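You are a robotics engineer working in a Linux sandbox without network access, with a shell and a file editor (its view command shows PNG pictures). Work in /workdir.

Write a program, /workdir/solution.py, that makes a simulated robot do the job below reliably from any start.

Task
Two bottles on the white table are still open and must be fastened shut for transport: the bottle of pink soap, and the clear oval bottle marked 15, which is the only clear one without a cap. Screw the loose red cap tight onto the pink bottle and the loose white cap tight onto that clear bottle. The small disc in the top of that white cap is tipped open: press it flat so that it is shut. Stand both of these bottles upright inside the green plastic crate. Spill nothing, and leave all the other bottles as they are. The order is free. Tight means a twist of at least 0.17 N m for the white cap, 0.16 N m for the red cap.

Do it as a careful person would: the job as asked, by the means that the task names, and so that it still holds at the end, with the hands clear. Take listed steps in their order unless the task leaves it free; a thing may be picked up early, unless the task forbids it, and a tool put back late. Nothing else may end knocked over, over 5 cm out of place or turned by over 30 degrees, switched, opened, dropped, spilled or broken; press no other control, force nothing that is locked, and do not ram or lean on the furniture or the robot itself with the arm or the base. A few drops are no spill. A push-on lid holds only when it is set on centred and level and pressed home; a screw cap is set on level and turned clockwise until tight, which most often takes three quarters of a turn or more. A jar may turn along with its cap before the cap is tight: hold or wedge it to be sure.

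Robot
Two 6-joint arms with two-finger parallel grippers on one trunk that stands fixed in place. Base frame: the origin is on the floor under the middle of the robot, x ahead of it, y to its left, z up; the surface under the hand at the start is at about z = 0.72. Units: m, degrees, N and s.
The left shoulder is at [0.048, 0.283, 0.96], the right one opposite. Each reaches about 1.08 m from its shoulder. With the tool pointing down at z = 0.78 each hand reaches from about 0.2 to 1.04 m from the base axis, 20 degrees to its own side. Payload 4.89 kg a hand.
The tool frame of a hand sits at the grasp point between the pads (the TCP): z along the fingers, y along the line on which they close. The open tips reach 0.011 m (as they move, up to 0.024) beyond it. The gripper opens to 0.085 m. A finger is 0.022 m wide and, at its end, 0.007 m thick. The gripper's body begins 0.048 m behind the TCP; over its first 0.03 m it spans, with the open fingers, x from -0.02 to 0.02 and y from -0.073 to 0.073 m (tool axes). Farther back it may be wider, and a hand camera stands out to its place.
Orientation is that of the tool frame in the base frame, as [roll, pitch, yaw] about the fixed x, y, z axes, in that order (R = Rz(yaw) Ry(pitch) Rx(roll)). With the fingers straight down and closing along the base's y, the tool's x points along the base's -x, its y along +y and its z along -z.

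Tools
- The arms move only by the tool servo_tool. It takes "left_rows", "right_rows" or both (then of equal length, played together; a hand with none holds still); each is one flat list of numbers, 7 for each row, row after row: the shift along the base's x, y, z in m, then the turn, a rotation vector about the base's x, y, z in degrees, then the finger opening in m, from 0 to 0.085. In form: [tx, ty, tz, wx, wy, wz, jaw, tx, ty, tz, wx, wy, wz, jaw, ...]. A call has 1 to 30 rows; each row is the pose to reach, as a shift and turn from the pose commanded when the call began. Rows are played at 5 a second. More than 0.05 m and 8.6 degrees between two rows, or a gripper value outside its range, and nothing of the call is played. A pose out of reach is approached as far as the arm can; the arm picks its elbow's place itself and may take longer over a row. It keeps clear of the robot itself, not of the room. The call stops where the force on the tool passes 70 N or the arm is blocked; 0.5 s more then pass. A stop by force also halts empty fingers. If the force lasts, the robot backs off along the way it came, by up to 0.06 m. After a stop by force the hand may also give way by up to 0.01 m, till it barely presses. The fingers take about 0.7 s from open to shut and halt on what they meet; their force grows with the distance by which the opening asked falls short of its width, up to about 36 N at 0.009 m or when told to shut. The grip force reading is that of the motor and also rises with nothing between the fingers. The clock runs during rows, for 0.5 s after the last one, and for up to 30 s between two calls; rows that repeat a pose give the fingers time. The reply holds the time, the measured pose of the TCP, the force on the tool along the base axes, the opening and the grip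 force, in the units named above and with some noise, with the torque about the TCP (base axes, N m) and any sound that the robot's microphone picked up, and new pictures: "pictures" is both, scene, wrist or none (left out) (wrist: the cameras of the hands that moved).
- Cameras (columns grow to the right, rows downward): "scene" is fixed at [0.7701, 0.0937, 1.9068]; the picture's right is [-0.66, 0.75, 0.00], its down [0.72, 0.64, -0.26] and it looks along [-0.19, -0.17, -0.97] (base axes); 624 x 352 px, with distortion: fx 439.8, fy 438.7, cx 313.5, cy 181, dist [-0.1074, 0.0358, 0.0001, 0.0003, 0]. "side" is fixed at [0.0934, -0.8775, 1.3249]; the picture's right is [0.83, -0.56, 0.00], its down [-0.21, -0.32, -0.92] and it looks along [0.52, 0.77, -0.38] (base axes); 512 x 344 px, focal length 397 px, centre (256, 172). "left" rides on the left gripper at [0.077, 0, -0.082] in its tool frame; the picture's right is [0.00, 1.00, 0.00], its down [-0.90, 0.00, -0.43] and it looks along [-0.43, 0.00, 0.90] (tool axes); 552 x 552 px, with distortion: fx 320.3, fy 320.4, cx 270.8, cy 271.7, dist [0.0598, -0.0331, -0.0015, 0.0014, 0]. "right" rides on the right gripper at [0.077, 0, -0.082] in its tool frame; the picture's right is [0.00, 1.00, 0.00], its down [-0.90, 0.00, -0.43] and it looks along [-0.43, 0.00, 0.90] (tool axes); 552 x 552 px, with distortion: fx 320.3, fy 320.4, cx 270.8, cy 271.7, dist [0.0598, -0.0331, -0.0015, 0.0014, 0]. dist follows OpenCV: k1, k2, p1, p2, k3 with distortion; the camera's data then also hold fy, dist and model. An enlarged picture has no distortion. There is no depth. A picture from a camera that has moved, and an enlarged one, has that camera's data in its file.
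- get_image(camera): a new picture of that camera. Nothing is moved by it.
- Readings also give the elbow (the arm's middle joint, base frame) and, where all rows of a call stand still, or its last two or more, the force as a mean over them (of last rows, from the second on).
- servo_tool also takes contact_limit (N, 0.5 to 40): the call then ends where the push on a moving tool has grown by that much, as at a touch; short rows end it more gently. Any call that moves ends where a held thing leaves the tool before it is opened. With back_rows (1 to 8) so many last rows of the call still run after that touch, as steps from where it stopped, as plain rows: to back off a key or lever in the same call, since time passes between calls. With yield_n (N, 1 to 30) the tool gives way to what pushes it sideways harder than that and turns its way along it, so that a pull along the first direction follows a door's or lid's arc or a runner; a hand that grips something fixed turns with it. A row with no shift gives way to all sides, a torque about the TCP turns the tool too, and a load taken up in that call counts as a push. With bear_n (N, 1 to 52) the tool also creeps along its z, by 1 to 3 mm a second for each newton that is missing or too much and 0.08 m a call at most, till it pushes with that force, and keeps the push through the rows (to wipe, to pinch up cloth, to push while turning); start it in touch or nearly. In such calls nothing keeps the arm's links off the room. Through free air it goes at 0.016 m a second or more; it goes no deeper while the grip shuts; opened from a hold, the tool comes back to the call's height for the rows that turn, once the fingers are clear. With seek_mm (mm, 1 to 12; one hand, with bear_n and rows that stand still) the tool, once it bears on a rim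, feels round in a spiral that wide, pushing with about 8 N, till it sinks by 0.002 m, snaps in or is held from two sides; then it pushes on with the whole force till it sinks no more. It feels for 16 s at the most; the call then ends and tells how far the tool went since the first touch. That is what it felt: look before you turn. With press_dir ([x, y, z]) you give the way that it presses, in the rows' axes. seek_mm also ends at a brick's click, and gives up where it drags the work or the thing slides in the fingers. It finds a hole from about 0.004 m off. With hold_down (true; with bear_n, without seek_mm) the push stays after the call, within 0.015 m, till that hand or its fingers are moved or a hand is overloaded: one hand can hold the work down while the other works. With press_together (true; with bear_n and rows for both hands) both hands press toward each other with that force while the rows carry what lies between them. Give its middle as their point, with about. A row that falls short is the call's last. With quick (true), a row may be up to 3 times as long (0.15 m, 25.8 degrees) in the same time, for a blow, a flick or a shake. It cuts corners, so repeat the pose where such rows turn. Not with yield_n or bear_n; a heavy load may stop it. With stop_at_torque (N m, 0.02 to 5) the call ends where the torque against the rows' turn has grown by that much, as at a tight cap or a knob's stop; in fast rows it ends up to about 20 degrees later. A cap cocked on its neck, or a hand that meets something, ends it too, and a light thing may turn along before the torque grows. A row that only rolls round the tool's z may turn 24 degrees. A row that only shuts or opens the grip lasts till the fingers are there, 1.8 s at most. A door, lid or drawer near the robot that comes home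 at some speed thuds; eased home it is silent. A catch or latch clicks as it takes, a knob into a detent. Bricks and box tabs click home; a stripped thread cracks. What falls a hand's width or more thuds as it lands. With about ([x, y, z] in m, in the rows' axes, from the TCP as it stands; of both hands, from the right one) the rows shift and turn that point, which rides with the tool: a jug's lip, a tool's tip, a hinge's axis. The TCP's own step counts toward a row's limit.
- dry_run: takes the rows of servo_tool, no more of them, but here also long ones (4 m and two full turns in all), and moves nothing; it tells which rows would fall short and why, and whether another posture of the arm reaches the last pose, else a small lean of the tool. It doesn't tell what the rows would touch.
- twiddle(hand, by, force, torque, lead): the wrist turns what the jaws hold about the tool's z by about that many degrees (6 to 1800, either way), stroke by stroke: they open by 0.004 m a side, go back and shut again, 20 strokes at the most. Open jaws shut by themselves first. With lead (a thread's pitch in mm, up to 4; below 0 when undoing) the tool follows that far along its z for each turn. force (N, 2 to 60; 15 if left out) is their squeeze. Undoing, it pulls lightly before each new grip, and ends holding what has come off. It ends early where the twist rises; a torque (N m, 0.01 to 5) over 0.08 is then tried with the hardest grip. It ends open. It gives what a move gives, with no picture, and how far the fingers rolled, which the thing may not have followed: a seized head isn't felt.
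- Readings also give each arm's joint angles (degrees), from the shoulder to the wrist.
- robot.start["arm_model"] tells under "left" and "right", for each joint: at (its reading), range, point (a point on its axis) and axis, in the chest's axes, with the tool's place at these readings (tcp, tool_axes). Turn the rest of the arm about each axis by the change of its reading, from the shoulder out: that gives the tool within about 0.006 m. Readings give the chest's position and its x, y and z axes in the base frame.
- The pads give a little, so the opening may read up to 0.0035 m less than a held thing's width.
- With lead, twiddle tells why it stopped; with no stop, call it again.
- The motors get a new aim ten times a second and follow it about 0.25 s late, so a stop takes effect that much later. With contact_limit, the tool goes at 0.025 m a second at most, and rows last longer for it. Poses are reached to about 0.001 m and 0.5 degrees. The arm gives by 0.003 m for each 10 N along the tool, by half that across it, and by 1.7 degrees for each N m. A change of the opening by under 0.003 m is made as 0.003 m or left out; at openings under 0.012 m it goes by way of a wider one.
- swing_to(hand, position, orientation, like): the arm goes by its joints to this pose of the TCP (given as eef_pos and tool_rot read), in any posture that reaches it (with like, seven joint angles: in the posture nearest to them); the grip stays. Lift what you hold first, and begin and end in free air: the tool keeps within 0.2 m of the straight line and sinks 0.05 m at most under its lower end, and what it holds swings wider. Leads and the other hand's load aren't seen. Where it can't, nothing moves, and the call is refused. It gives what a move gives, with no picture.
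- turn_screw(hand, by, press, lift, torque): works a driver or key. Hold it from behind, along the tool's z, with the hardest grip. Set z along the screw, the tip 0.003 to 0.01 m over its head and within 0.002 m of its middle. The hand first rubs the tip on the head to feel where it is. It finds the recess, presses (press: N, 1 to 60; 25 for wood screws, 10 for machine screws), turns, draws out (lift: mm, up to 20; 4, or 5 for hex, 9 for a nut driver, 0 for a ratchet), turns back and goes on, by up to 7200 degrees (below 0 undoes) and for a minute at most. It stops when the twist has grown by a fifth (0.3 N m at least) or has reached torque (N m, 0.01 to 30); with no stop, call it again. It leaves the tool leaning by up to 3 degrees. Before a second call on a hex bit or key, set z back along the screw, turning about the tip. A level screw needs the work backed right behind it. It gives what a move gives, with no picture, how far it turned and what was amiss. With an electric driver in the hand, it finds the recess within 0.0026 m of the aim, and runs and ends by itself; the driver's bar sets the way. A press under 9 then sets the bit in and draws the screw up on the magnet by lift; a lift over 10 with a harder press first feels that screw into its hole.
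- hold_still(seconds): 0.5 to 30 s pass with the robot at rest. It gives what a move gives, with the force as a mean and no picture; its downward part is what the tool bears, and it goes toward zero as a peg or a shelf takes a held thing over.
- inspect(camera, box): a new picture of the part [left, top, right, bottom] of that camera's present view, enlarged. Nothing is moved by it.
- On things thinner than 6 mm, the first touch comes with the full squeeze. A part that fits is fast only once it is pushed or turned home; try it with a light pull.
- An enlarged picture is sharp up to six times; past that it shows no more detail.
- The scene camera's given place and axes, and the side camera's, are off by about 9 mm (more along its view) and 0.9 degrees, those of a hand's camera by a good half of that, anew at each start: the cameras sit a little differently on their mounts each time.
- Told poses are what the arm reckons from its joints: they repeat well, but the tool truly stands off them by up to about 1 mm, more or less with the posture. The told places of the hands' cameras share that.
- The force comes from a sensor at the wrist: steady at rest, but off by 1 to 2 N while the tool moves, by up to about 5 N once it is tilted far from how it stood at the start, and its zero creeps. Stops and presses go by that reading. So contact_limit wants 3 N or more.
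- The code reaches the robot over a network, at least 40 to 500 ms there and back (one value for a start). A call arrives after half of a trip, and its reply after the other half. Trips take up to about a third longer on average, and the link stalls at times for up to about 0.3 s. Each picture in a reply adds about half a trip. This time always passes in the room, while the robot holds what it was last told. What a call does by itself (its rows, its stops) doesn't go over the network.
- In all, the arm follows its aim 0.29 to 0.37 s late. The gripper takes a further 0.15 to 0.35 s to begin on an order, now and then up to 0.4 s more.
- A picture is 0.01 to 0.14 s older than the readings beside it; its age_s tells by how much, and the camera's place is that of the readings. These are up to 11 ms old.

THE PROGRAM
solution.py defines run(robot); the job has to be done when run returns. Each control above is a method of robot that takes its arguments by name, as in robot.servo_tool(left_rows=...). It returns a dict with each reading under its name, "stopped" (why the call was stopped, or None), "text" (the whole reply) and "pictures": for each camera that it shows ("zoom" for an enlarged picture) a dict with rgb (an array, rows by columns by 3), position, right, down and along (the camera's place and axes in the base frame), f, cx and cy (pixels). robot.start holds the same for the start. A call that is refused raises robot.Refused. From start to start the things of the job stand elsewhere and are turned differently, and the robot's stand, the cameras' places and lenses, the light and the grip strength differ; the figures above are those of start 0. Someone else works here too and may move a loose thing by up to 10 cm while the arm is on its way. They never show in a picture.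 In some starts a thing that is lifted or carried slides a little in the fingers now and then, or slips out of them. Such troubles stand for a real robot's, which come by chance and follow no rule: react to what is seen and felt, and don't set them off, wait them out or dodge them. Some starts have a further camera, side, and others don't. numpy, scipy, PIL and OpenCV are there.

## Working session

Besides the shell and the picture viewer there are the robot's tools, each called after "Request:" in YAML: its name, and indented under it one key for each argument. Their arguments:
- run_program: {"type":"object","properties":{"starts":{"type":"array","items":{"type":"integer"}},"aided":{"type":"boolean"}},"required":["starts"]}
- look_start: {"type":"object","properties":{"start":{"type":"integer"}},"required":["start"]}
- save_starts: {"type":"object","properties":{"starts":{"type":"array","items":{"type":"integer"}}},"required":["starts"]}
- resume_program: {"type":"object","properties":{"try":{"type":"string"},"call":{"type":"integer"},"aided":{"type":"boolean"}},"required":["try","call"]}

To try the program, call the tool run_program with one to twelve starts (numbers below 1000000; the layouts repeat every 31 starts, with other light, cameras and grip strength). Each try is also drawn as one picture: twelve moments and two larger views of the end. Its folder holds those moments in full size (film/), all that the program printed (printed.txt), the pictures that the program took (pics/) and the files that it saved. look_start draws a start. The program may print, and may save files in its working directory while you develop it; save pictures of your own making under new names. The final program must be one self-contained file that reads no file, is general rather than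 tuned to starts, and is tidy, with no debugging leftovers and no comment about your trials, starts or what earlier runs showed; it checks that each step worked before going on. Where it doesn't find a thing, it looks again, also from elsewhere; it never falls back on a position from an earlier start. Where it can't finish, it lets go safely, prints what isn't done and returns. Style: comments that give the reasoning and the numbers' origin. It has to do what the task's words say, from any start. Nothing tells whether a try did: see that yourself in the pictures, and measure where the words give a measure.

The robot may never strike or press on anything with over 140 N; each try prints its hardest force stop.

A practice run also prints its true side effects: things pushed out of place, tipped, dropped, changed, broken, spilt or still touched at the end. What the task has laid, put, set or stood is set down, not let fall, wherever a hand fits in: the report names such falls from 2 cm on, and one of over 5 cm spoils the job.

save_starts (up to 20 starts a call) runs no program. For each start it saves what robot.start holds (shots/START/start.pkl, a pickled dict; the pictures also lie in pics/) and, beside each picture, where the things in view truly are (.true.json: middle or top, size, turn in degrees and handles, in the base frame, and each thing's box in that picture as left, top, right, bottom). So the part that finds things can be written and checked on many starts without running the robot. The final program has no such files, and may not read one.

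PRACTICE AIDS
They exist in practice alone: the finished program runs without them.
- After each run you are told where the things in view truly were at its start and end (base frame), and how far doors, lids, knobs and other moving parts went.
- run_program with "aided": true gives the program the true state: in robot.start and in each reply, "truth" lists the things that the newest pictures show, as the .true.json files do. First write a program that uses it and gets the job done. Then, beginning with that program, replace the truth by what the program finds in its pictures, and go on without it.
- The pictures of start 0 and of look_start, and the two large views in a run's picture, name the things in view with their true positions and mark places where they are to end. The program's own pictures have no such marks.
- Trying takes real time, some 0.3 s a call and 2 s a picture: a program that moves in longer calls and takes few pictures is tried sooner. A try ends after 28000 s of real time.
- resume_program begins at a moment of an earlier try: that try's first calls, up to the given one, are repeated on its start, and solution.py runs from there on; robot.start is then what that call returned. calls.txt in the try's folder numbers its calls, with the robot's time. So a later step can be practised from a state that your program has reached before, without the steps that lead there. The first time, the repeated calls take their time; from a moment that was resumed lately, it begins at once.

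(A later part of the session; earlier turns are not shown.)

```bash
cd /workdir; cat src/50_job.py; cat dev/hooks.py
```

```text
def cap_grip(thing, yaw, tilt=0.0):
    """The pose that grips an upright cap, loose or on its bottle, by its upper seven tenths."""
    lean = np.radians(tilt)
    pads = thing.anchor + (0.008 * np.cos(lean) + 0.011 * abs(np.sin(lean)) - 0.7 * thing.head.height) * UP
    return backed(pose(pads, yaw, tilt), tip_reach(2 * thing.head.long) - 0.008)


def body_grip(foot, yaw):
    """The pose that holds a bottle at half its height, from the side and 30 degrees from above."""
    return pose(foot + 0.075 * UP - 0.006 * heading(yaw), yaw, 60.0)


def turning_grips(arm, thing):
    """Grips on a fallen thing, as (pose, tilt after the turn, width): first those from which the
    hand can tilt it upright, then lay it flat, then at least take it to where there is more room."""
    shape, axis, facing = thing.shape, thing.frame[:, 2], arm.facing(thing.middle)
    lean = np.degrees(np.arccos(np.clip(axis[2], -1, 1)))
    ways = [bearing(axis)] if lean < 170 else facing + np.arange(0, 360, 20)
    holds = [(thing.middle, shape.long)]
    if lean < 50 and isinstance(thing, Bottle):  # held by its cap, a bottle that lies flatter would swing down
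        holds.insert(0, (thing.middle + (shape.height - thing.head.height) / 2 * axis, thing.head.long))
    for turn, height_after in ((lean, shape.height / 2), (lean - 90, shape.short)):
        tilts = sorted((tilt for tilt in np.arange(-60, 61, 7.5) if abs(tilt + turn) < 61), key=lambda tilt: abs(tilt + turn / 2))
        for (point, radius), tilt, way, sense in product(holds, tilts, ways, (1, -1)):
            # The tips go a little past the middle, and stay 3 mm off the table before and after the turn.
            depth, leans = min(0.01, radius / 3), np.radians([tilt, tilt + turn])
            rise = 0.003 + depth * np.cos(leans) + 0.011 * np.abs(np.sin(leans)) - [-np.min(shape.skin @ thing.frame[2]) + shape.height / 2 * axis[2], height_after]
            up_after = np.cos(np.radians(turn)) * UP + np.sin(np.radians(turn)) * heading(way)
            pads = pose(point + np.maximum(rise, 0) @ [UP, up_after], wrap(way + 90 - 90 * sense, facing), sense * tilt)
            yield backed(pads, tip_reach(2 * radius) - depth), sense * (tilt + turn), 2 * radius
    for tilt, yaw in product((0, 15, -15, 30, -30), facing + np.arange(-165, 166, 15)) if not shape.tall else []:
        width = np.ptp(thing.balls[:, :3] @ heading(yaw + 90))
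        yield backed(pose(thing.middle + 0.003 * UP, yaw, tilt), tip_reach(width) - 0.005), tilt, width


def way_in(grip):
    """The poses through which a hand comes to a grip."""
    ready = drawn_out(grip)
    return [*np.linspace(at_height(ready, SAFE), ready, 4), *np.linspace(ready, grip, 9)]


class Planner:
    """Chooses grips and spots that leave room round hands, forearms and loads."""

    def __init__(self, scene):
        self.scene = scene

    def room_for(self, arm, poses, jaw, but):
        hand = hand_balls(jaw)
        return min(self.scene.room(arm.balls(where, hand), but) for where in poses)

    def roomiest(self, arm, thing, grips, jaw):
        """The first of these grips that leaves 0.008 m of room, else the roomiest; with its room."""
        found = []
        for grip in grips:
            found.append((self.room_for(arm, way_in(grip), jaw, thing), grip))
            if found[-1][0] >= 0.008:
                break
        return best(found)

    def pick(self, arm, cap):
        """The least tilted grip on a loose cap."""
        options = product((0, 10, -10, 20, -20, 30, -30), sorted(range(-160, 161, 10), key=abs))
        return self.roomiest(arm, cap, (cap_grip(cap, arm.facing(cap.foot) + turn, tilt) for tilt, turn in options), 0.05)

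    def grip_near(self, arm, bottle, turn):
        """A grip on a bottle's cap, as near as may be to this turn from the wrist's mid roll."""
        turns = sorted(np.arange(-70.0, 71.0, 10.0), key=lambda other: abs(other - turn))
        return self.roomiest(arm, bottle, (cap_grip(bottle, arm.facing(bottle.foot) + other) for other in turns), 0.05)

    def station(self, bottle, left, right):
        """A spot where the left hand can hold the bottle while the right one turns the cap, and the left's yaw."""
        middle = np.array([0.52, 0.22, TABLE])  # both arms reach all within 0.14 m of this point with ease
        spots = [foot for foot in [bottle.foot, *(middle + grid(0.14, 0.02))] if apart(foot, middle) <= 0.141]
        options = sorted(product(spots, (-90.0, -75.0, -105.0, -60.0, -120.0)),
                         key=lambda option: apart(option[0], bottle.foot) + 0.5 * apart(option[0], middle) + 0.0005 * abs(option[1] + 90))
        for foot, yaw in options:
            cap = shifted(cap_grip(bottle, right.facing(foot)), foot - bottle.foot)
            if (self.scene.elbow_room(foot, bottle) > 0.028 and self.room_for(left, way_in(body_grip(foot, yaw)), 0.085, bottle) > 0.015
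                    and self.room_for(right, [*way_in(cap), at_height(cap, OVER_RIM)], 0.085, bottle) > 0.015):
                return foot, yaw
        raise Trouble(f"there is no free spot to hold the {bottle.name} at")

    def berth(self, arm, load, yaw):
        """The hand's pose for a spot in one half of the crate, well clear of the walls and the other bottle."""
        crate, bottle = self.scene.crate, load.thing
        spots = [(np.hypot(abs(along) - 0.07, across), self.scene.ground(crate.foot + crate.frame @ [along, across, 0]))
                 for along in np.arange(-0.13, 0.131, 0.02) for across in np.arange(-0.08, 0.081, 0.02)]
        for _, foot in sorted(spots, key=lambda spot: spot[0] + 0.05 * apart(spot[1], arm.shoulder)):
            goal = load.hand(foot, yaw, 0.0)
            if self.scene.room(load.balls(goal), bottle) > 0.035 and self.room_for(arm, [goal, at_height(goal, OVER_RIM)], 0.05, bottle) > 0.015:
                return goal
        raise Trouble("no free spot in the crate is in reach")

    def height(self, load, start, goal):
        """The least height at which hand and load get from over one pose to over the other."""
        hand = hand_balls(2 * load.thing.shape.long)
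        wanted = min(0.022, self.scene.room(load.balls(start), load.thing) - 0.003)
        for z in np.arange(max(start[2], goal[2]) + 0.025, 1.15, 0.015):
            way = np.linspace(at_height(start, z), at_height(goal, z), 25)
            balls = np.vstack([load.balls(where) for where in way])
            if (self.scene.room(balls, load.thing) > wanted and balls[:, 2].min() > TABLE + 0.018
                    and min(self.scene.room(load.arm.balls(where, hand), load.thing) for where in way) > 0.003):
                return z
        raise Trouble(f"there is no way to carry the {load.thing.name}")

    def turn(self, arm, thing):
        """A grip on a fallen thing, a goal for it on open table, and the width that is gripped; or None."""
        rooms = [(self.scene.elbow_room(spot, thing), spot) for spot in np.array([0.54, 0.16, TABLE]) + grid(0.18, 0.03)]
        rooms.sort(key=lambda entry: apart(entry[1], thing.middle) - 4 * min(entry[0], 0.1))
        spots = [spot for room, spot in rooms if room > 0.028]
        for grip, tilt, width in turning_grips(arm, thing):
            jaw, load = min(0.085, width + 0.02), Load(arm, thing, grip)
            if self.room_for(arm, way_in(grip), jaw, None) > 0.002:
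                # A thing that can't be tilted where it lies is swung round, to come at it from another side.
                swings = [swing for swing in range(-330, 331, 30) if abs(swing) >= 90 or abs(tilt - grip[4]) > 10]
                for spot, turn in product(spots[:20], sorted(swings, key=abs)):
                    goal = load.resting(spot, grip[3] + turn, tilt)
                    if self.room_for(arm, [goal], jaw, thing) > 0.012 and self.room_for(arm, way_in(goal), jaw, thing) > 0.012:
                        return grip, goal, width
        return None


class Job:
    """The steps of the job. Each checks its outcome and raises Trouble where that is amiss."""

    def __init__(self, robot):
        link = Link(robot)
        self.left, self.right = Arm(link, "left"), Arm(link, "right")
        self.scene = Scene()
        self.eyes, self.plan = Eyes(self.scene, self.left, self.right), Planner(self.scene)
        self.load = None

    def close_on(self, arm, thing, grip, width, play=0.009):
        """Go the last way to a grip, feeling for anything in the way, and shut the fingers."""
        arm.move(backed(grip, 0.03), 0.02)
        if arm.move(grip, 0.005, contact_limit=6):
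            raise Trouble(f"the fingers met something on their way to the {thing.name}")
        found = arm.grip(0.0)
        if not width - play < found < width + 0.003:
            raise Trouble(f"the fingers read {found:.4f} m on the {thing.name}, not {width:.4f}")

    def take_cap(self, arm, thing, yaw, tilt=0.0):
        """Come down along the fingers on a cap, loose or on its bottle, look from close by, and grip it."""
        arm.grip(0.05)
        if not isinstance(thing, Bottle):
            arm.travel(drawn_out(cap_grip(thing, yaw, tilt)))
            self.eyes.look_round(arm, thing)
            self.eyes.glance(arm, thing)
            arm.move(backed(cap_grip(thing, yaw, tilt), 0.05), 0.03)
        else:
            arm.travel(backed(cap_grip(thing, yaw), 0.06))
        self.eyes.glance(arm, thing)
        self.close_on(arm, thing, cap_grip(thing, yaw, tilt), 2 * thing.head.long)

    def lift_bottle(self, arm, bottle, turn):
        """Take a bottle by its cap; its weight, 1.6 N or more, shows that the thread holds."""
        room, grip = self.plan.grip_near(arm, bottle, turn)
        if room < -0.002:
            raise Trouble(f"there is no room to grip the {bottle.name}")
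        arm.travel(at_height(grip, SAFE))
        empty = arm.weigh()
        self.take_cap(arm, bottle, grip[3])
        self.load = Load(arm, bottle, arm.where)
        arm.move(shifted(arm.where, 0.004 * UP))
        weight = empty - arm.weigh()
        say("weight", bottle.name, round(weight, 2))
        if weight < 0.8:
            bottle.reach(CAPPED)
            raise Trouble(f"the {bottle.name} did not come up with its cap")

    def carry(self, goal):
        """Bring the load over this pose of the hand, no higher than it has to be."""
        arm = self.load.arm
        z = self.plan.height(self.load, arm.where, goal)
        arm.move(at_height(arm.where, z), 0.025)
        arm.move(at_height(goal, z), 0.025)

    def set_down(self, goal):
        """Lower the load till it is felt to stand, and let go. It may have slid some way down the fingers."""
        load, arm = self.load, self.load.arm
        arm.move(shifted(goal, 0.02 * UP), 0.025)
        touched = arm.move(shifted(goal, -0.01 * UP), 0.003, contact_limit=4)
        say("touch down", touched, ((arm.where - goal)[:3] * 1000).round(1))
        load.thing.put(*load.placed(arm.where), 0.004)
        load.thing.settle(self.scene.ground(load.thing.middle))
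        self.load = None
        arm.let_go()
        if not touched:
            raise Trouble(f"the {load.thing.name} was not felt to touch down")

    def put_cap_on(self, bottle):
        arm, cap = self.left, bottle.cap
        room, grip = self.plan.pick(arm, cap)
        say("pick", cap.name, grip, "room", round(room, 4))
        if room < 0.001:
            raise Trouble(f"there is no room to grip the {cap.name}")
        self.right.park()
        self.take_cap(arm, cap, *grip[3:])
        load = self.load = Load(arm, cap, arm.where)
        arm.move(drawn_out(load.home), 0.025)
        # With the same roll as at the pick, what error the camera has left is the same for cap and neck.
        yaw, tilt = grip[3] - arm.facing(grip) + arm.facing(bottle.foot), grip[4]
        arm.travel(pose([*bottle.foot[:2], SAFE], yaw), 0.03)
        self.eyes.glance(arm, bottle, load=load)
        arm.move(load.hand(bottle.anchor + 0.025 * UP, yaw, tilt), 0.02)
        self.eyes.follow_slide(load)
        bottle.reach(CAPPED)
        # The cap has under 1 mm of play, and the neck's place is known to about as much. Where the cap
        # lands on the rim, the spots round that lose their odds, and the likeliest one left is tried.
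        asides = grid(0.003, 0.0002)
        necks, odds = bottle.foot + bottle.bare.height * UP + asides, np.exp(-np.sum(asides ** 2, 1) / (2 * 0.0012 ** 2))
        for _ in range(16):
            onto = load.hand(necks[odds.argmax()], yaw, tilt)
            for height in (0.006, 0.003):  # the second step takes up what the first one missed
                arm.move(shifted(onto, height * UP), 0.01)
            arm.move(shifted(onto, -0.02 * UP), 0.002, contact_limit=4)
            depth = onto[2] - arm.where[2]
            say("set on depth", round(depth * 1000, 1), "aside", asides[odds.argmax()] * 1000)
            if depth > 0.006:
                break
            odds *= np.minimum(np.linalg.norm((necks - load.placed(arm.where)[0])[:, :2], axis=1) / 0.0012, 1.0) ** 2
            arm.move(shifted(arm.where, 0.008 * UP), 0.01)
        if not 0.006 < depth < 0.018:
            bottle.reach(OPEN)
            raise Trouble(f"the {cap.name} went {depth:.4f} m over the neck")
        self.load, bottle.doubt = None, 0.002
        arm.let_go()

    def run_down(self, bottle):
        """Turn the cap down, under a light push, till the bottle turns with it: the thread is one turn long."""
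        arm = self.left
        self.right.park()
        for _ in range(2):
            self.take_cap(arm, bottle, arm.facing(bottle.foot) + 150.0)
            before = arm.where
            arm.roll(-300.0, bear_n=8)
            say("run down", ((arm.where - before)[:3] * 1000).round(1), arm.read("torque"))
            arm.let_go()
            bottle.reach(THREADED)
            self.eyes.refind_turned(arm, bottle)

    def bring_to_station(self, bottle):
        """Stand the bottle where both hands reach it; tell the yaw at which the left one can hold it there."""
        arm = self.left
        self.right.park()
        foot, yaw = self.plan.station(bottle, self.left, self.right)
        # The oval bottle is held by its broad faces.
        turn = wrap(2 * (yaw - bearing(bottle.frame[:, 0]))) / 2 if bottle.shape.long > bottle.shape.short else 0.0
        say("station", foot, yaw, turn)
        if apart(foot, bottle.foot) > 0.005 or abs(turn) > 8.0:
            self.lift_bottle(arm, bottle, -turn / 2)
            goal = self.load.hand(foot, arm.where[3] + turn, 0.0)
            self.carry(goal)
            self.set_down(goal)
        return yaw

    def hold(self, bottle):
        """Grip the bottle's body with the left hand."""
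        arm, yaw = self.left, self.bring_to_station(bottle)
        arm.travel(pose([*bottle.foot[:2], SAFE], yaw))
        self.eyes.look_round(arm, bottle)
        self.eyes.glance(arm, bottle)
        arm.grip(0.085)
        ready = drawn_out(body_grip(bottle.foot, yaw))
        arm.travel(pose([*ready[:2], SAFE], yaw))
        arm.move(at_height(ready, SAFE))
        arm.move(ready, 0.03)
        self.eyes.glance(arm, bottle)
        self.close_on(arm, bottle, body_grip(bottle.foot, yaw), 2 * bottle.shape.short)
        bottle.doubt = 0.004

    def tighten(self, bottle):
        """Turn the cap in small steps, reading the twist at rest, till it is twice what is asked."""
        arm, twist = self.right, 0.0
        for _ in range(3):
            self.take_cap(arm, bottle, arm.facing(bottle.foot) + 60.0)
            start, slack, twists = arm.where[3], arm.read("torque")[2], [0.0] * 3
            while twists[-1] < 2 * bottle.twist and start - arm.where[3] < 180.0:
                arm.roll(-8.0 if twists[-1] < 0.1 else -3.0, 4.0)
                twists.append(arm.read("torque")[2] - slack)
                if min(twists[-3:]) > 1.4 * bottle.twist:  # a weak grip slips on the cap before that
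                    break
            twist = min(twists[-2:]) if twists[-1] < 2 * bottle.twist else twists[-1]
            say("twist", np.round(twists[3:], 2), "after", round(arm.where[3] - start, 1), arm.read("force"), arm.read("grasp_force"))
            arm.let_go()
            bottle.doubt = 0.002
            if twist > 1.4 * bottle.twist:
                return bottle.reach(TIGHT)
        raise Trouble(f"the {bottle.cap.name} reached only {twist:.2f} N m")

    def shut_disc(self, bottle):
        """Press the disc with the shut finger tips till they bear on the cap's rim, twice and crosswise."""
        arm = self.right
        for _ in range(3):
            arm.grip(0.0)
            for turn in (-45.0, 45.0):
                flat = pose(bottle.anchor + tip_reach(0.0) * UP, arm.facing(bottle.foot) + turn)
                arm.travel(shifted(flat, 0.02 * UP), 0.02)
                if not arm.move(shifted(flat, -0.005 * UP), 0.003, contact_limit=4):
                    raise Trouble("the fingers did not meet the disc")
                first = arm.where[2]
                arm.play([STILL] * 6, bear_n=44)  # a disc may take up to 40 N
                say("press", round((first - flat[2]) * 1000, 1), round((arm.where[2] - flat[2]) * 1000, 1), arm.read("force"))
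                arm.move(shifted(flat, 0.04 * UP), 0.01)
            arm.grip(0.05)
            if disc_is_flat(self.eyes.circle(arm, bottle), bottle):
                return
        raise Trouble("the disc does not stay shut")

    def fasten(self, bottle):
        self.hold(bottle)
        if not self.eyes.cameras[self.right].learnt:
            self.eyes.circle(self.right, bottle)
        if bottle.stage < TIGHT:
            self.tighten(bottle)
        if bottle.disc:
            self.shut_disc(bottle)
        bottle.reach(SHUT)
        self.left.let_go()
        bottle.doubt = 0.004
        self.left.park()

    def put_in_crate(self, bottle):
        arm = self.right
        if not arm.reaches([*bottle.foot[:2], OVER_RIM]):
            self.bring_to_station(bottle)
        self.eyes.check_crate()
        self.lift_bottle(arm, bottle, 0.0)
        goal = self.plan.berth(arm, self.load, arm.where[3])
        self.carry(goal)
        # The rim and the other bottle's top are within 0.04 m under the load: feel the way past them.
        if arm.move(shifted(arm.where, -0.04 * UP), 0.005, contact_limit=5):
            raise Trouble(f"the {bottle.name} met something on its way into the crate")
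        self.set_down(goal)
        self.eyes.glance(arm, bottle)
        bottle.reach(CRATED)

    def stand_up(self, thing):
        """Tilt a fallen thing upright, or a step towards it: a cap on its head needs two quarter turns.

        Tells whether there was room for that.
        """
        arm = self.eyes.arm_for(thing)
        plan = self.plan.turn(arm, thing)
        if not plan:
            return False
        grip, goal, width = plan
        say("turn", thing.name, thing.frame[:, 2], grip, goal)
        arm.grip(min(0.085, width + 0.02))
        arm.travel(at_height(drawn_out(grip), SAFE))
        arm.move(drawn_out(grip), 0.03)
        before = thing.middle
        self.eyes.glance(arm, thing)
        self.close_on(arm, thing, shifted(grip, thing.middle - before), width, play=width - 0.015)
        self.load = Load(arm, thing, arm.where)
        self.carry(goal)
        self.set_down(goal)
        thing.doubt = 0.008
        arm.park()
        self.eyes.confirm(thing)
        return True

    def urgency(self, bottle):
        """Open bottles are capped first, so that nothing can spill; a hemmed-in cap waits till there is room."""
        if bottle.stage == OPEN:
            room, grip = self.plan.pick(self.left, bottle.cap)
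            return 1.0 if room >= 0.008 and not grip[4] else 3.0 - min(room, 0.008) + 1e-4 * abs(grip[4])
        return 0.0 if bottle.stage == CAPPED else 2.5 - 0.1 * bottle.stage - 0.01 * bottle.disc

    def work(self):
        steps = {OPEN: self.put_cap_on, CAPPED: self.run_down, THREADED: self.fasten, TIGHT: self.fasten, SHUT: self.put_in_crate}
        for _ in range(14):  # four steps a bottle, and some to spare for what has fallen
            fallen = [thing for thing in self.scene.things if not thing.stands]
            if any(map(self.stand_up, fallen)):
                continue
            # Where a fallen thing is hemmed in, the other bottle goes first; that may make room.
            waiting = [bottle for bottle in self.scene.bottles if bottle.stage != CRATED and not {bottle, bottle.cap} & set(fallen)]
            if waiting:
                bottle = min(waiting, key=self.urgency)
                steps[bottle.stage](bottle)
            elif fallen:
                raise Trouble(f"there is no room to stand the {fallen[0].name} up")
        self.eyes.check_crate()
        for bottle in self.scene.bottles:  # the second bottle might have upset the first
            self.eyes.confirm(bottle)
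            if bottle.stage != CRATED:
                raise Trouble(f"the {bottle.name} does not stand in the crate")
        self.make_safe()

    def make_safe(self):
        """Put back what a hand still holds, and take both hands clear."""
        load = self.load
        if load and load.arm.read("gripper_width") > 0.015:
            load.arm.move(shifted(load.arm.where, 0.02 * UP), 0.01)
            load.thing.put(*load.placed(load.home), 0.004)
            self.carry(load.home)
            self.set_down(load.home)
        elif load:
            load.thing.put(*load.placed(load.arm.where), 0.007)
        self.load = None
        for arm in (self.right, self.left):
            if arm.where[2] < SAFE - 0.01:
                arm.let_go()
            arm.park()


def run(robot):
    job = Job(robot)
    for _ in range(10):  # whatever goes wrong, the work goes on from a fresh look at the table
        try:
            job.make_safe()
            job.eyes.survey()
            job.work()
            print("Both bottles are shut and stand in the crate.")
            return
        except Trouble as trouble:
            print(f"Starting over from a fresh look: {trouble}.")
            report(job, trouble)
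    with suppress(Trouble):
        job.make_safe()
    left = ("put its cap on", "screw its cap down", "tighten its cap", "shut its disc", "stand it in the crate")
    for bottle in job.scene.bottles:
        steps = [step for stage, step in enumerate(left) if stage >= bottle.stage and (bottle.disc or stage != TIGHT)]
        print(f"Not done for the {bottle.name}: {', '.join(steps) or 'the last check that it stands in the crate'}.")


import pickle, time, traceback
np.set_printoptions(precision=4, suppress=True, linewidth=200)
LOG=[]; TRACE=[]; DATA=[]; TRUTH={}; NOW=[0]
def say(*a):
    LOG.append(f'{NOW[0]:6.1f} '+' '.join(str(round(x,3) if isinstance(x,float) else x) for x in a)); TRACE.append('### '+LOG[-1])
_call=Link.call
def _traced(self,control,**a):
    rep=_call(self,control,**a); NOW[0]=self.readings['t']
    for t in rep.get('truth') or []:
        if t['centre'][0]<0.85: TRUTH[t['name']]=t
    if control=='servo_tool':
        for side in ('left','right'):
            if side+'_rows' in a:
                r=np.reshape(a[side+'_rows'],(-1,7)); o={k:v for k,v in a.items() if 'rows' not in k}
                extra=[l for l in rep['text'].split('\n') if not l.startswith(('left','right','chest','t:','ok'))]
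                TRACE.append(f"#{len([x for x in TRACE if not x.startswith('###')])+1} {rep['t']} {side} n{len(r)} {r[-1].round(4).tolist()} {o} -> {rep[side+'_eef_pos']} {rep[side+'_tool_rot']} F{rep[side+'_force']} T{rep[side+'_torque']} w{rep[side+'_gripper_width']} {extra}")
    else: TRACE.append(f"#{len([x for x in TRACE if not x.startswith('###')])+1} {control} {a}")
    return rep
Link.call=_traced
_look=Camera.look
def _looked(self,*a,**k):
    import sys
    v=_look(self,*a,**k); arm=self.arm; p=arm.link.readings['pictures']['zoom']; f=sys._getframe(1); th=f.f_locals.get('thing') or f.f_locals.get('bottle') or getattr(f.f_locals.get('load'),'thing',None)
    DATA.append(dict(tag=f.f_code.co_name,by=f.f_back.f_code.co_name,side=arm.side,t=NOW[0],pos=arm.read('eef_pos'),rot=arm.rotation.as_matrix(),jaw=arm.jaw,width=arm.read('gripper_width'),err=self.state[:6].copy(),learnt=self.learnt,
        thing=th and dict(name=th.name,foot=th.foot,frame=th.frame,stage=getattr(th,'stage',None)),pic={**p,'rgb':cv2.imencode('.jpg',p['rgb'],[1,97,cv2.IMWRITE_JPEG_SAMPLING_FACTOR,cv2.IMWRITE_JPEG_SAMPLING_FACTOR_444])[1]},truth={k:dict(v) for k,v in TRUTH.items()}))
    say('pic',len(DATA)-1,DATA[-1]['tag']) if DATA[-1]['tag']!='glance' else None
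    return v
Camera.look=_looked
_cam=Camera.__init__
def _caminit(self,arm):
    if arm.side not in (arm.link.readings.get('pictures') or {}): arm.link.call('get_image',camera=arm.side)
    _cam(self,arm)
Camera.__init__=_caminit
def report(job,trouble):
    say('TROUBLE',trouble,job.left.where,job.right.where); print('   t',NOW[0],'pic',len(DATA),[f.name for f in traceback.extract_tb(trouble.__traceback__)][1:])
_run=run
def run(robot):
    try: _run(robot)
    except Exception as e:
        print(traceback.format_exc()[-900:])
    open('trace.txt','w').write('\n'.join(TRACE)); open('log.txt','w').write('\n'.join(LOG)); pickle.dump(DATA,open('data.pkl','wb'))
    print('t',NOW[0],'cpu',round(time.process_time()),'pics',len(DATA))
```

Request:
resume_program:
  try: "023_start113"
  call: 171
  aided: true

```text
start 113: the program ran to its end; ended at 575 s after 229 calls; force stops 0; side effects: oil is still touched; picture: runs/027_start113/film.png
truly, at the start (base frame, m): pink soap bottle middle [0.564, 0.121, 0.792], turned -13.0 degrees; oil bottle middle [0.661, 0.379, 0.797], turned -72.0 degrees; first oil bottle press disc middle [0.45, 0.17, 0.745], turned to 22.0 degrees (shut 0.0, open 22.0); plastic crate middle [0.531, -0.386, 0.805], turned -164.0 degrees
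truly, at the end (base frame, m): pink soap bottle middle [0.563, 0.12, 0.792], turned -165.0 degrees; oil bottle middle [0.522, 0.241, 0.797], turned 91.0 degrees; first oil bottle press disc middle [0.523, 0.241, 0.882], turned to 1.0 degrees (shut 0.0, open 22.0); plastic crate middle [0.531, -0.386, 0.805], turned -164.0 degrees; white cap middle [0.523, 0.241, 0.868], turned 10.0 degrees; red cap middle [0.563, 0.12, 0.858], turned 43.0 degrees; maroon rag middle [0.817, 0.18, 0.731], its own corners [[0.777, 0.318, 0.721], [0.701, 0.093, 0.727], [0.876, 0.082, 0.724], [0.911, 0.23, 0.725]], 63% lying open; blue marker cap middle [0.87, 0.36, 0.731], turned -109.0 degrees; blue marker middle [0.924, 0.34, 0.729], turned -109.0 degrees; near sanitiser bottle press disc middle [0.961, 0.272, 0.882], turned to 14.0 degrees (shut 0.0, open 22.0); white cap middle [0.962, 0.272, 0.868], turned -52.0 degrees; sanitiser bottle middle [0.962, 0.272, 0.797], turned -52.0 degrees
truly, parts that move: first oil bottle press disc turns from 0 (shut) to 22 (open) degrees: 22 at the start, -0 to 22 on the way, 1 at the end; second oil bottle press disc turns from 0 (shut) to 22 (open) degrees: 0 at the start, 0 to 0 on the way, 0 at the end; near sanitiser bottle press disc turns from 0 (shut) to 22 (open) degrees: 14 at the start, 14 to 14 on the way, 14 at the end; third oil bottle press disc turns from 0 (shut) to 22 (open) degrees: 0 at the start, 0 to 0 on the way, 0 at the end; fourth oil bottle press disc turns from 0 (shut) to 22 (open) degrees: 0 at the start, 0 to 0 on the way, 0 at the end
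{'name': 'first oil bottle press disc', 'centre': [0.522, 0.241, 0.882], 'handles': [[0.515, 0.241, 0.881]], 'moves': 'turns', 'axis': [0.0, -1.0, 0.0], 'pivot': [0.523, 0.241, 0.881], 'now': 22.0, 'shut_open': [0.0, 22.0]}
jaw 0 narrow side along the tip direction
 open (-0.0, np.float64(-11.9), 1.0, np.float64(0.0), 0.0)
   -4 (0.0, np.float64(-5.1), 0.9, np.float64(0.3), 0.0)
   -2 (0.0, np.float64(-2.2), 1.0, np.float64(0.4), 0.0)
   0 (0.0, np.float64(-0.4), 0.9, np.float64(0.7), 0.0)
   2 (10.9, np.float64(2.1), 1.1, np.float64(0.1), 0.0)
  again -2 (0.0, np.float64(-3.1), 0.9, np.float64(0.4), 0.0)
  again -4 (0.0, np.float64(-4.3), 1.0, np.float64(0.5), 0.0)
  again -6 (-0.0, np.float64(-7.4), 1.1, np.float64(0.3), 0.0)
jaw 0 wide side along it
 open (-0.0, np.float64(-12.0), 1.1, np.float64(0.3), 0.0)
   -4 (0.2, np.float64(-4.7), 1.0, np.float64(0.3), 0.0)
   -2 (1.0, np.float64(-2.2), 1.0, np.float64(0.7), 0.0)
   0 (0.6, np.float64(-0.5), 1.1, np.float64(0.4), 0.0)
   2 (1.4, np.float64(2.1), 1.0, np.float64(0.5), 0.0)
  again -2 (0.9, np.float64(-2.5), 1.1, np.float64(0.6), 0.0)
  again -4 (0.4, np.float64(-4.4), 1.1, np.float64(0.6), 0.0)
  again -6 (0.1, np.float64(-6.5), 1.2, np.float64(0.4), 0.0)
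jaw 0.012 narrow side along the tip direction
 open (-0.0, np.float64(-12.0), 0.9, np.float64(0.2), 0.0)
   -4 (-0.0, np.float64(-5.6), 1.3, np.float64(0.2), 0.0065)
   -2 (0.0, np.float64(-2.7), 1.5, np.float64(-0.9), 0.0151)
   0 (0.5, np.float64(-1.5), 1.7, np.float64(-0.3), 0.0144)
   2 (2.1, np.float64(0.9), 1.5, np.float64(1.0), 0.0103)
  again -2 (1.3, np.float64(-2.5), 1.6, np.float64(1.1), 0.0127)
  again -4 (1.5, np.float64(-4.3), 1.6, np.float64(0.8), 0.0124)
  again -6 (22.0, np.float64(-5.7), 1.3, np.float64(-0.2), 0.0112)
jaw 0.012 wide side along it
 open (-0.0, np.float64(-12.2), 0.9, np.float64(0.5), 0.0)
   -4 (1.2, np.float64(-4.2), 1.5, np.float64(0.9), 0.0127)
   -2 (1.3, np.float64(-2.6), 1.5, np.float64(0.8), 0.0127)
   0 (1.4, np.float64(-0.5), 1.7, np.float64(0.9), 0.0127)
   2 (1.5, np.float64(1.3), 1.4, np.float64(0.9), 0.0127)
  again -2 (1.1, np.float64(-2.5), 1.6, np.float64(0.9), 0.0124)
  again -4 (1.1, np.float64(-4.0), 1.6, np.float64(0.9), 0.0127)
  again -6 (1.0, np.float64(-6.1), 1.3, np.float64(0.9), 0.0127)
```

```bash
cd /workdir; cat > dev/stats.py <<'E'
import sys,glob,re,numpy as np
L=[l for p in sys.argv[1:] for f in sorted(glob.glob(f'/workdir/runs/{p}_*/log.txt')) for l in open(f)]
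def col(key,i,cond=lambda w:True):
    v=[]
    for l in L:
        w=l.split()
        if len(w)>1 and w[1]==key and cond(l):
            try: v.append(float(w[i]))
            except Exception: pass
    return np.array(v)
def show(n,v): print(n,len(v),np.percentile(v,[0,2,10,50,90,100]).round(3) if len(v) else '')
for s in ('pink','oval','red','white'): show('glance '+s,col('glance',5,lambda l:s in l))
show('circle',col('circle',2)); show('crate',col('crate',2)); show('slide',col('slide',4))
for s in ('pink','oval','red','white'): show('likely '+s,col('likely',4,lambda l:s in l))
show('weight pink',col('weight',4,lambda l:'pink' in l)); show('weight oval',col('weight',4,lambda l:'oval' in l)); show('depth',col('set',4))
print([l.strip()[7:] for l in L if ' disc ' in l][:60])
E
python3 dev/stats.py 023 025; ls runs/023_start113; python3 -c "import pyflakes; print(pyflakes.__version__)"; python3 -c "import pycodestyle"
```

```text
glance pink 431 [0.01 0.04 0.4  0.69 0.83 0.92]
glance oval 578 [0.03  0.07  0.42  0.52  0.653 0.8  ]
glance red 123 [0.03 0.04 0.88 0.96 0.99 1.01]
glance white 151 [0.03 0.06 0.6  0.78 0.82 0.86]
circle 264 [0.014 0.142 0.438 0.592 0.837 0.984]
crate 165 [0.65  0.673 0.784 0.87  0.93  0.97 ]
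slide 41 [0.41 0.53 0.73 0.89 1.07 1.13]
likely pink 25 [0.4   0.414 0.468 0.57  0.676 0.71 ]
likely oval 30 [0.26  0.266 0.289 0.36  0.441 0.48 ]
likely red 21 [0.69  0.702 0.82  0.96  1.06  1.07 ]
likely white 34 [0.43  0.45  0.503 0.6   0.697 0.77 ]
weight pink 36 [2.1  2.31 2.6  2.8  3.1  3.2 ]
weight oval 41 [0.9  1.14 1.3  1.9  2.3  2.5 ]
depth 54 [-1.5   -1.494 -1.4   12.1   13.17  14.3  ]
['isc [0.98 0.96 0.99]', 'isc [0.98 0.97 0.94]', 'isc [0.98 0.96 0.99]', 'isc [0.98 0.97 0.98]', 'isc [0.99 0.97 0.99]', 'isc [0.99 0.97 0.97]', 'isc [1.   0.99 1.  ]', 'isc [0.99 0.98 0.99]', 'isc [0.99 0.95 0.99]', 'isc [0.98 0.97 0.97]', 'isc [0.98 0.96 0.98]', 'isc [0.96 0.96 0.98]', 'isc [0.99 0.97 0.95]', 'isc [0.99 0.97 0.99]', 'isc [0.98 0.98 0.96]', 'isc [0.97 0.96 0.99]', 'isc [0.99 0.94 0.96]', 'isc [0.98 0.99 0.99]', 'isc [0.98 0.97 0.98]', 'isc [0.98 0.98 0.97]', 'isc [0.97 0.96 0.97]', 'isc [0.98 0.98 0.99]', 'isc [0.99 0.97 1.  ]', 'isc [0.99 0.96 0.98]', 'isc [0.98 0.98 0.99]', 'isc [0.97 0.98 0.98]', 'isc [0.99 0.99 0.97]', 'isc [0.99 0.94 0.97]', 'isc [0.99 0.97 0.95]', 'isc [0.98 0.99 0.99]', 'isc [0.99 0.98 0.97]', 'isc [0.98 0.99 0.99]', 'isc [0.96 0.96 0.98]', 'isc [0.97 0.96 0.99]', 'isc [0.96 0.97 0.97]', 'isc [0.97 0.97 0.96]', 'isc [0.98 0.97 1.  ]', 'isc [0.98 0.98 0.96]', 'isc [0.99 0.99 0.99]', 'isc [0.99 0.99 0.99]', 'isc [0.99 0.99 1.  ]', 'isc [1.   0.97 0.95]', 'isc [0.99 0.97 0.98]', 'isc [0.97 0.98 0.98]', 'isc [0.99 0.98 0.99]', 'isc [0.98 0.97 0.99]', 'isc [0.95 0.98 0.96]', 'isc [0.97 0.98 0.95]']
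calls.txt
data.pkl
film
film.png
log.txt
pics
printed.txt
solution.py
trace.txtTraceback (most recent call last):
  File "<string>", line 1, in <module>
    import pyflakes; print(pyflakes.__version__)
    ^^^^^^^^^^^^^^^
ModuleNotFoundError: No module named 'pyflakes'
Traceback (most recent call last):
  File "<string>", line 1, in <module>
    import pycodestyle
ModuleNotFoundError: No module named 'pycodestyle'
```

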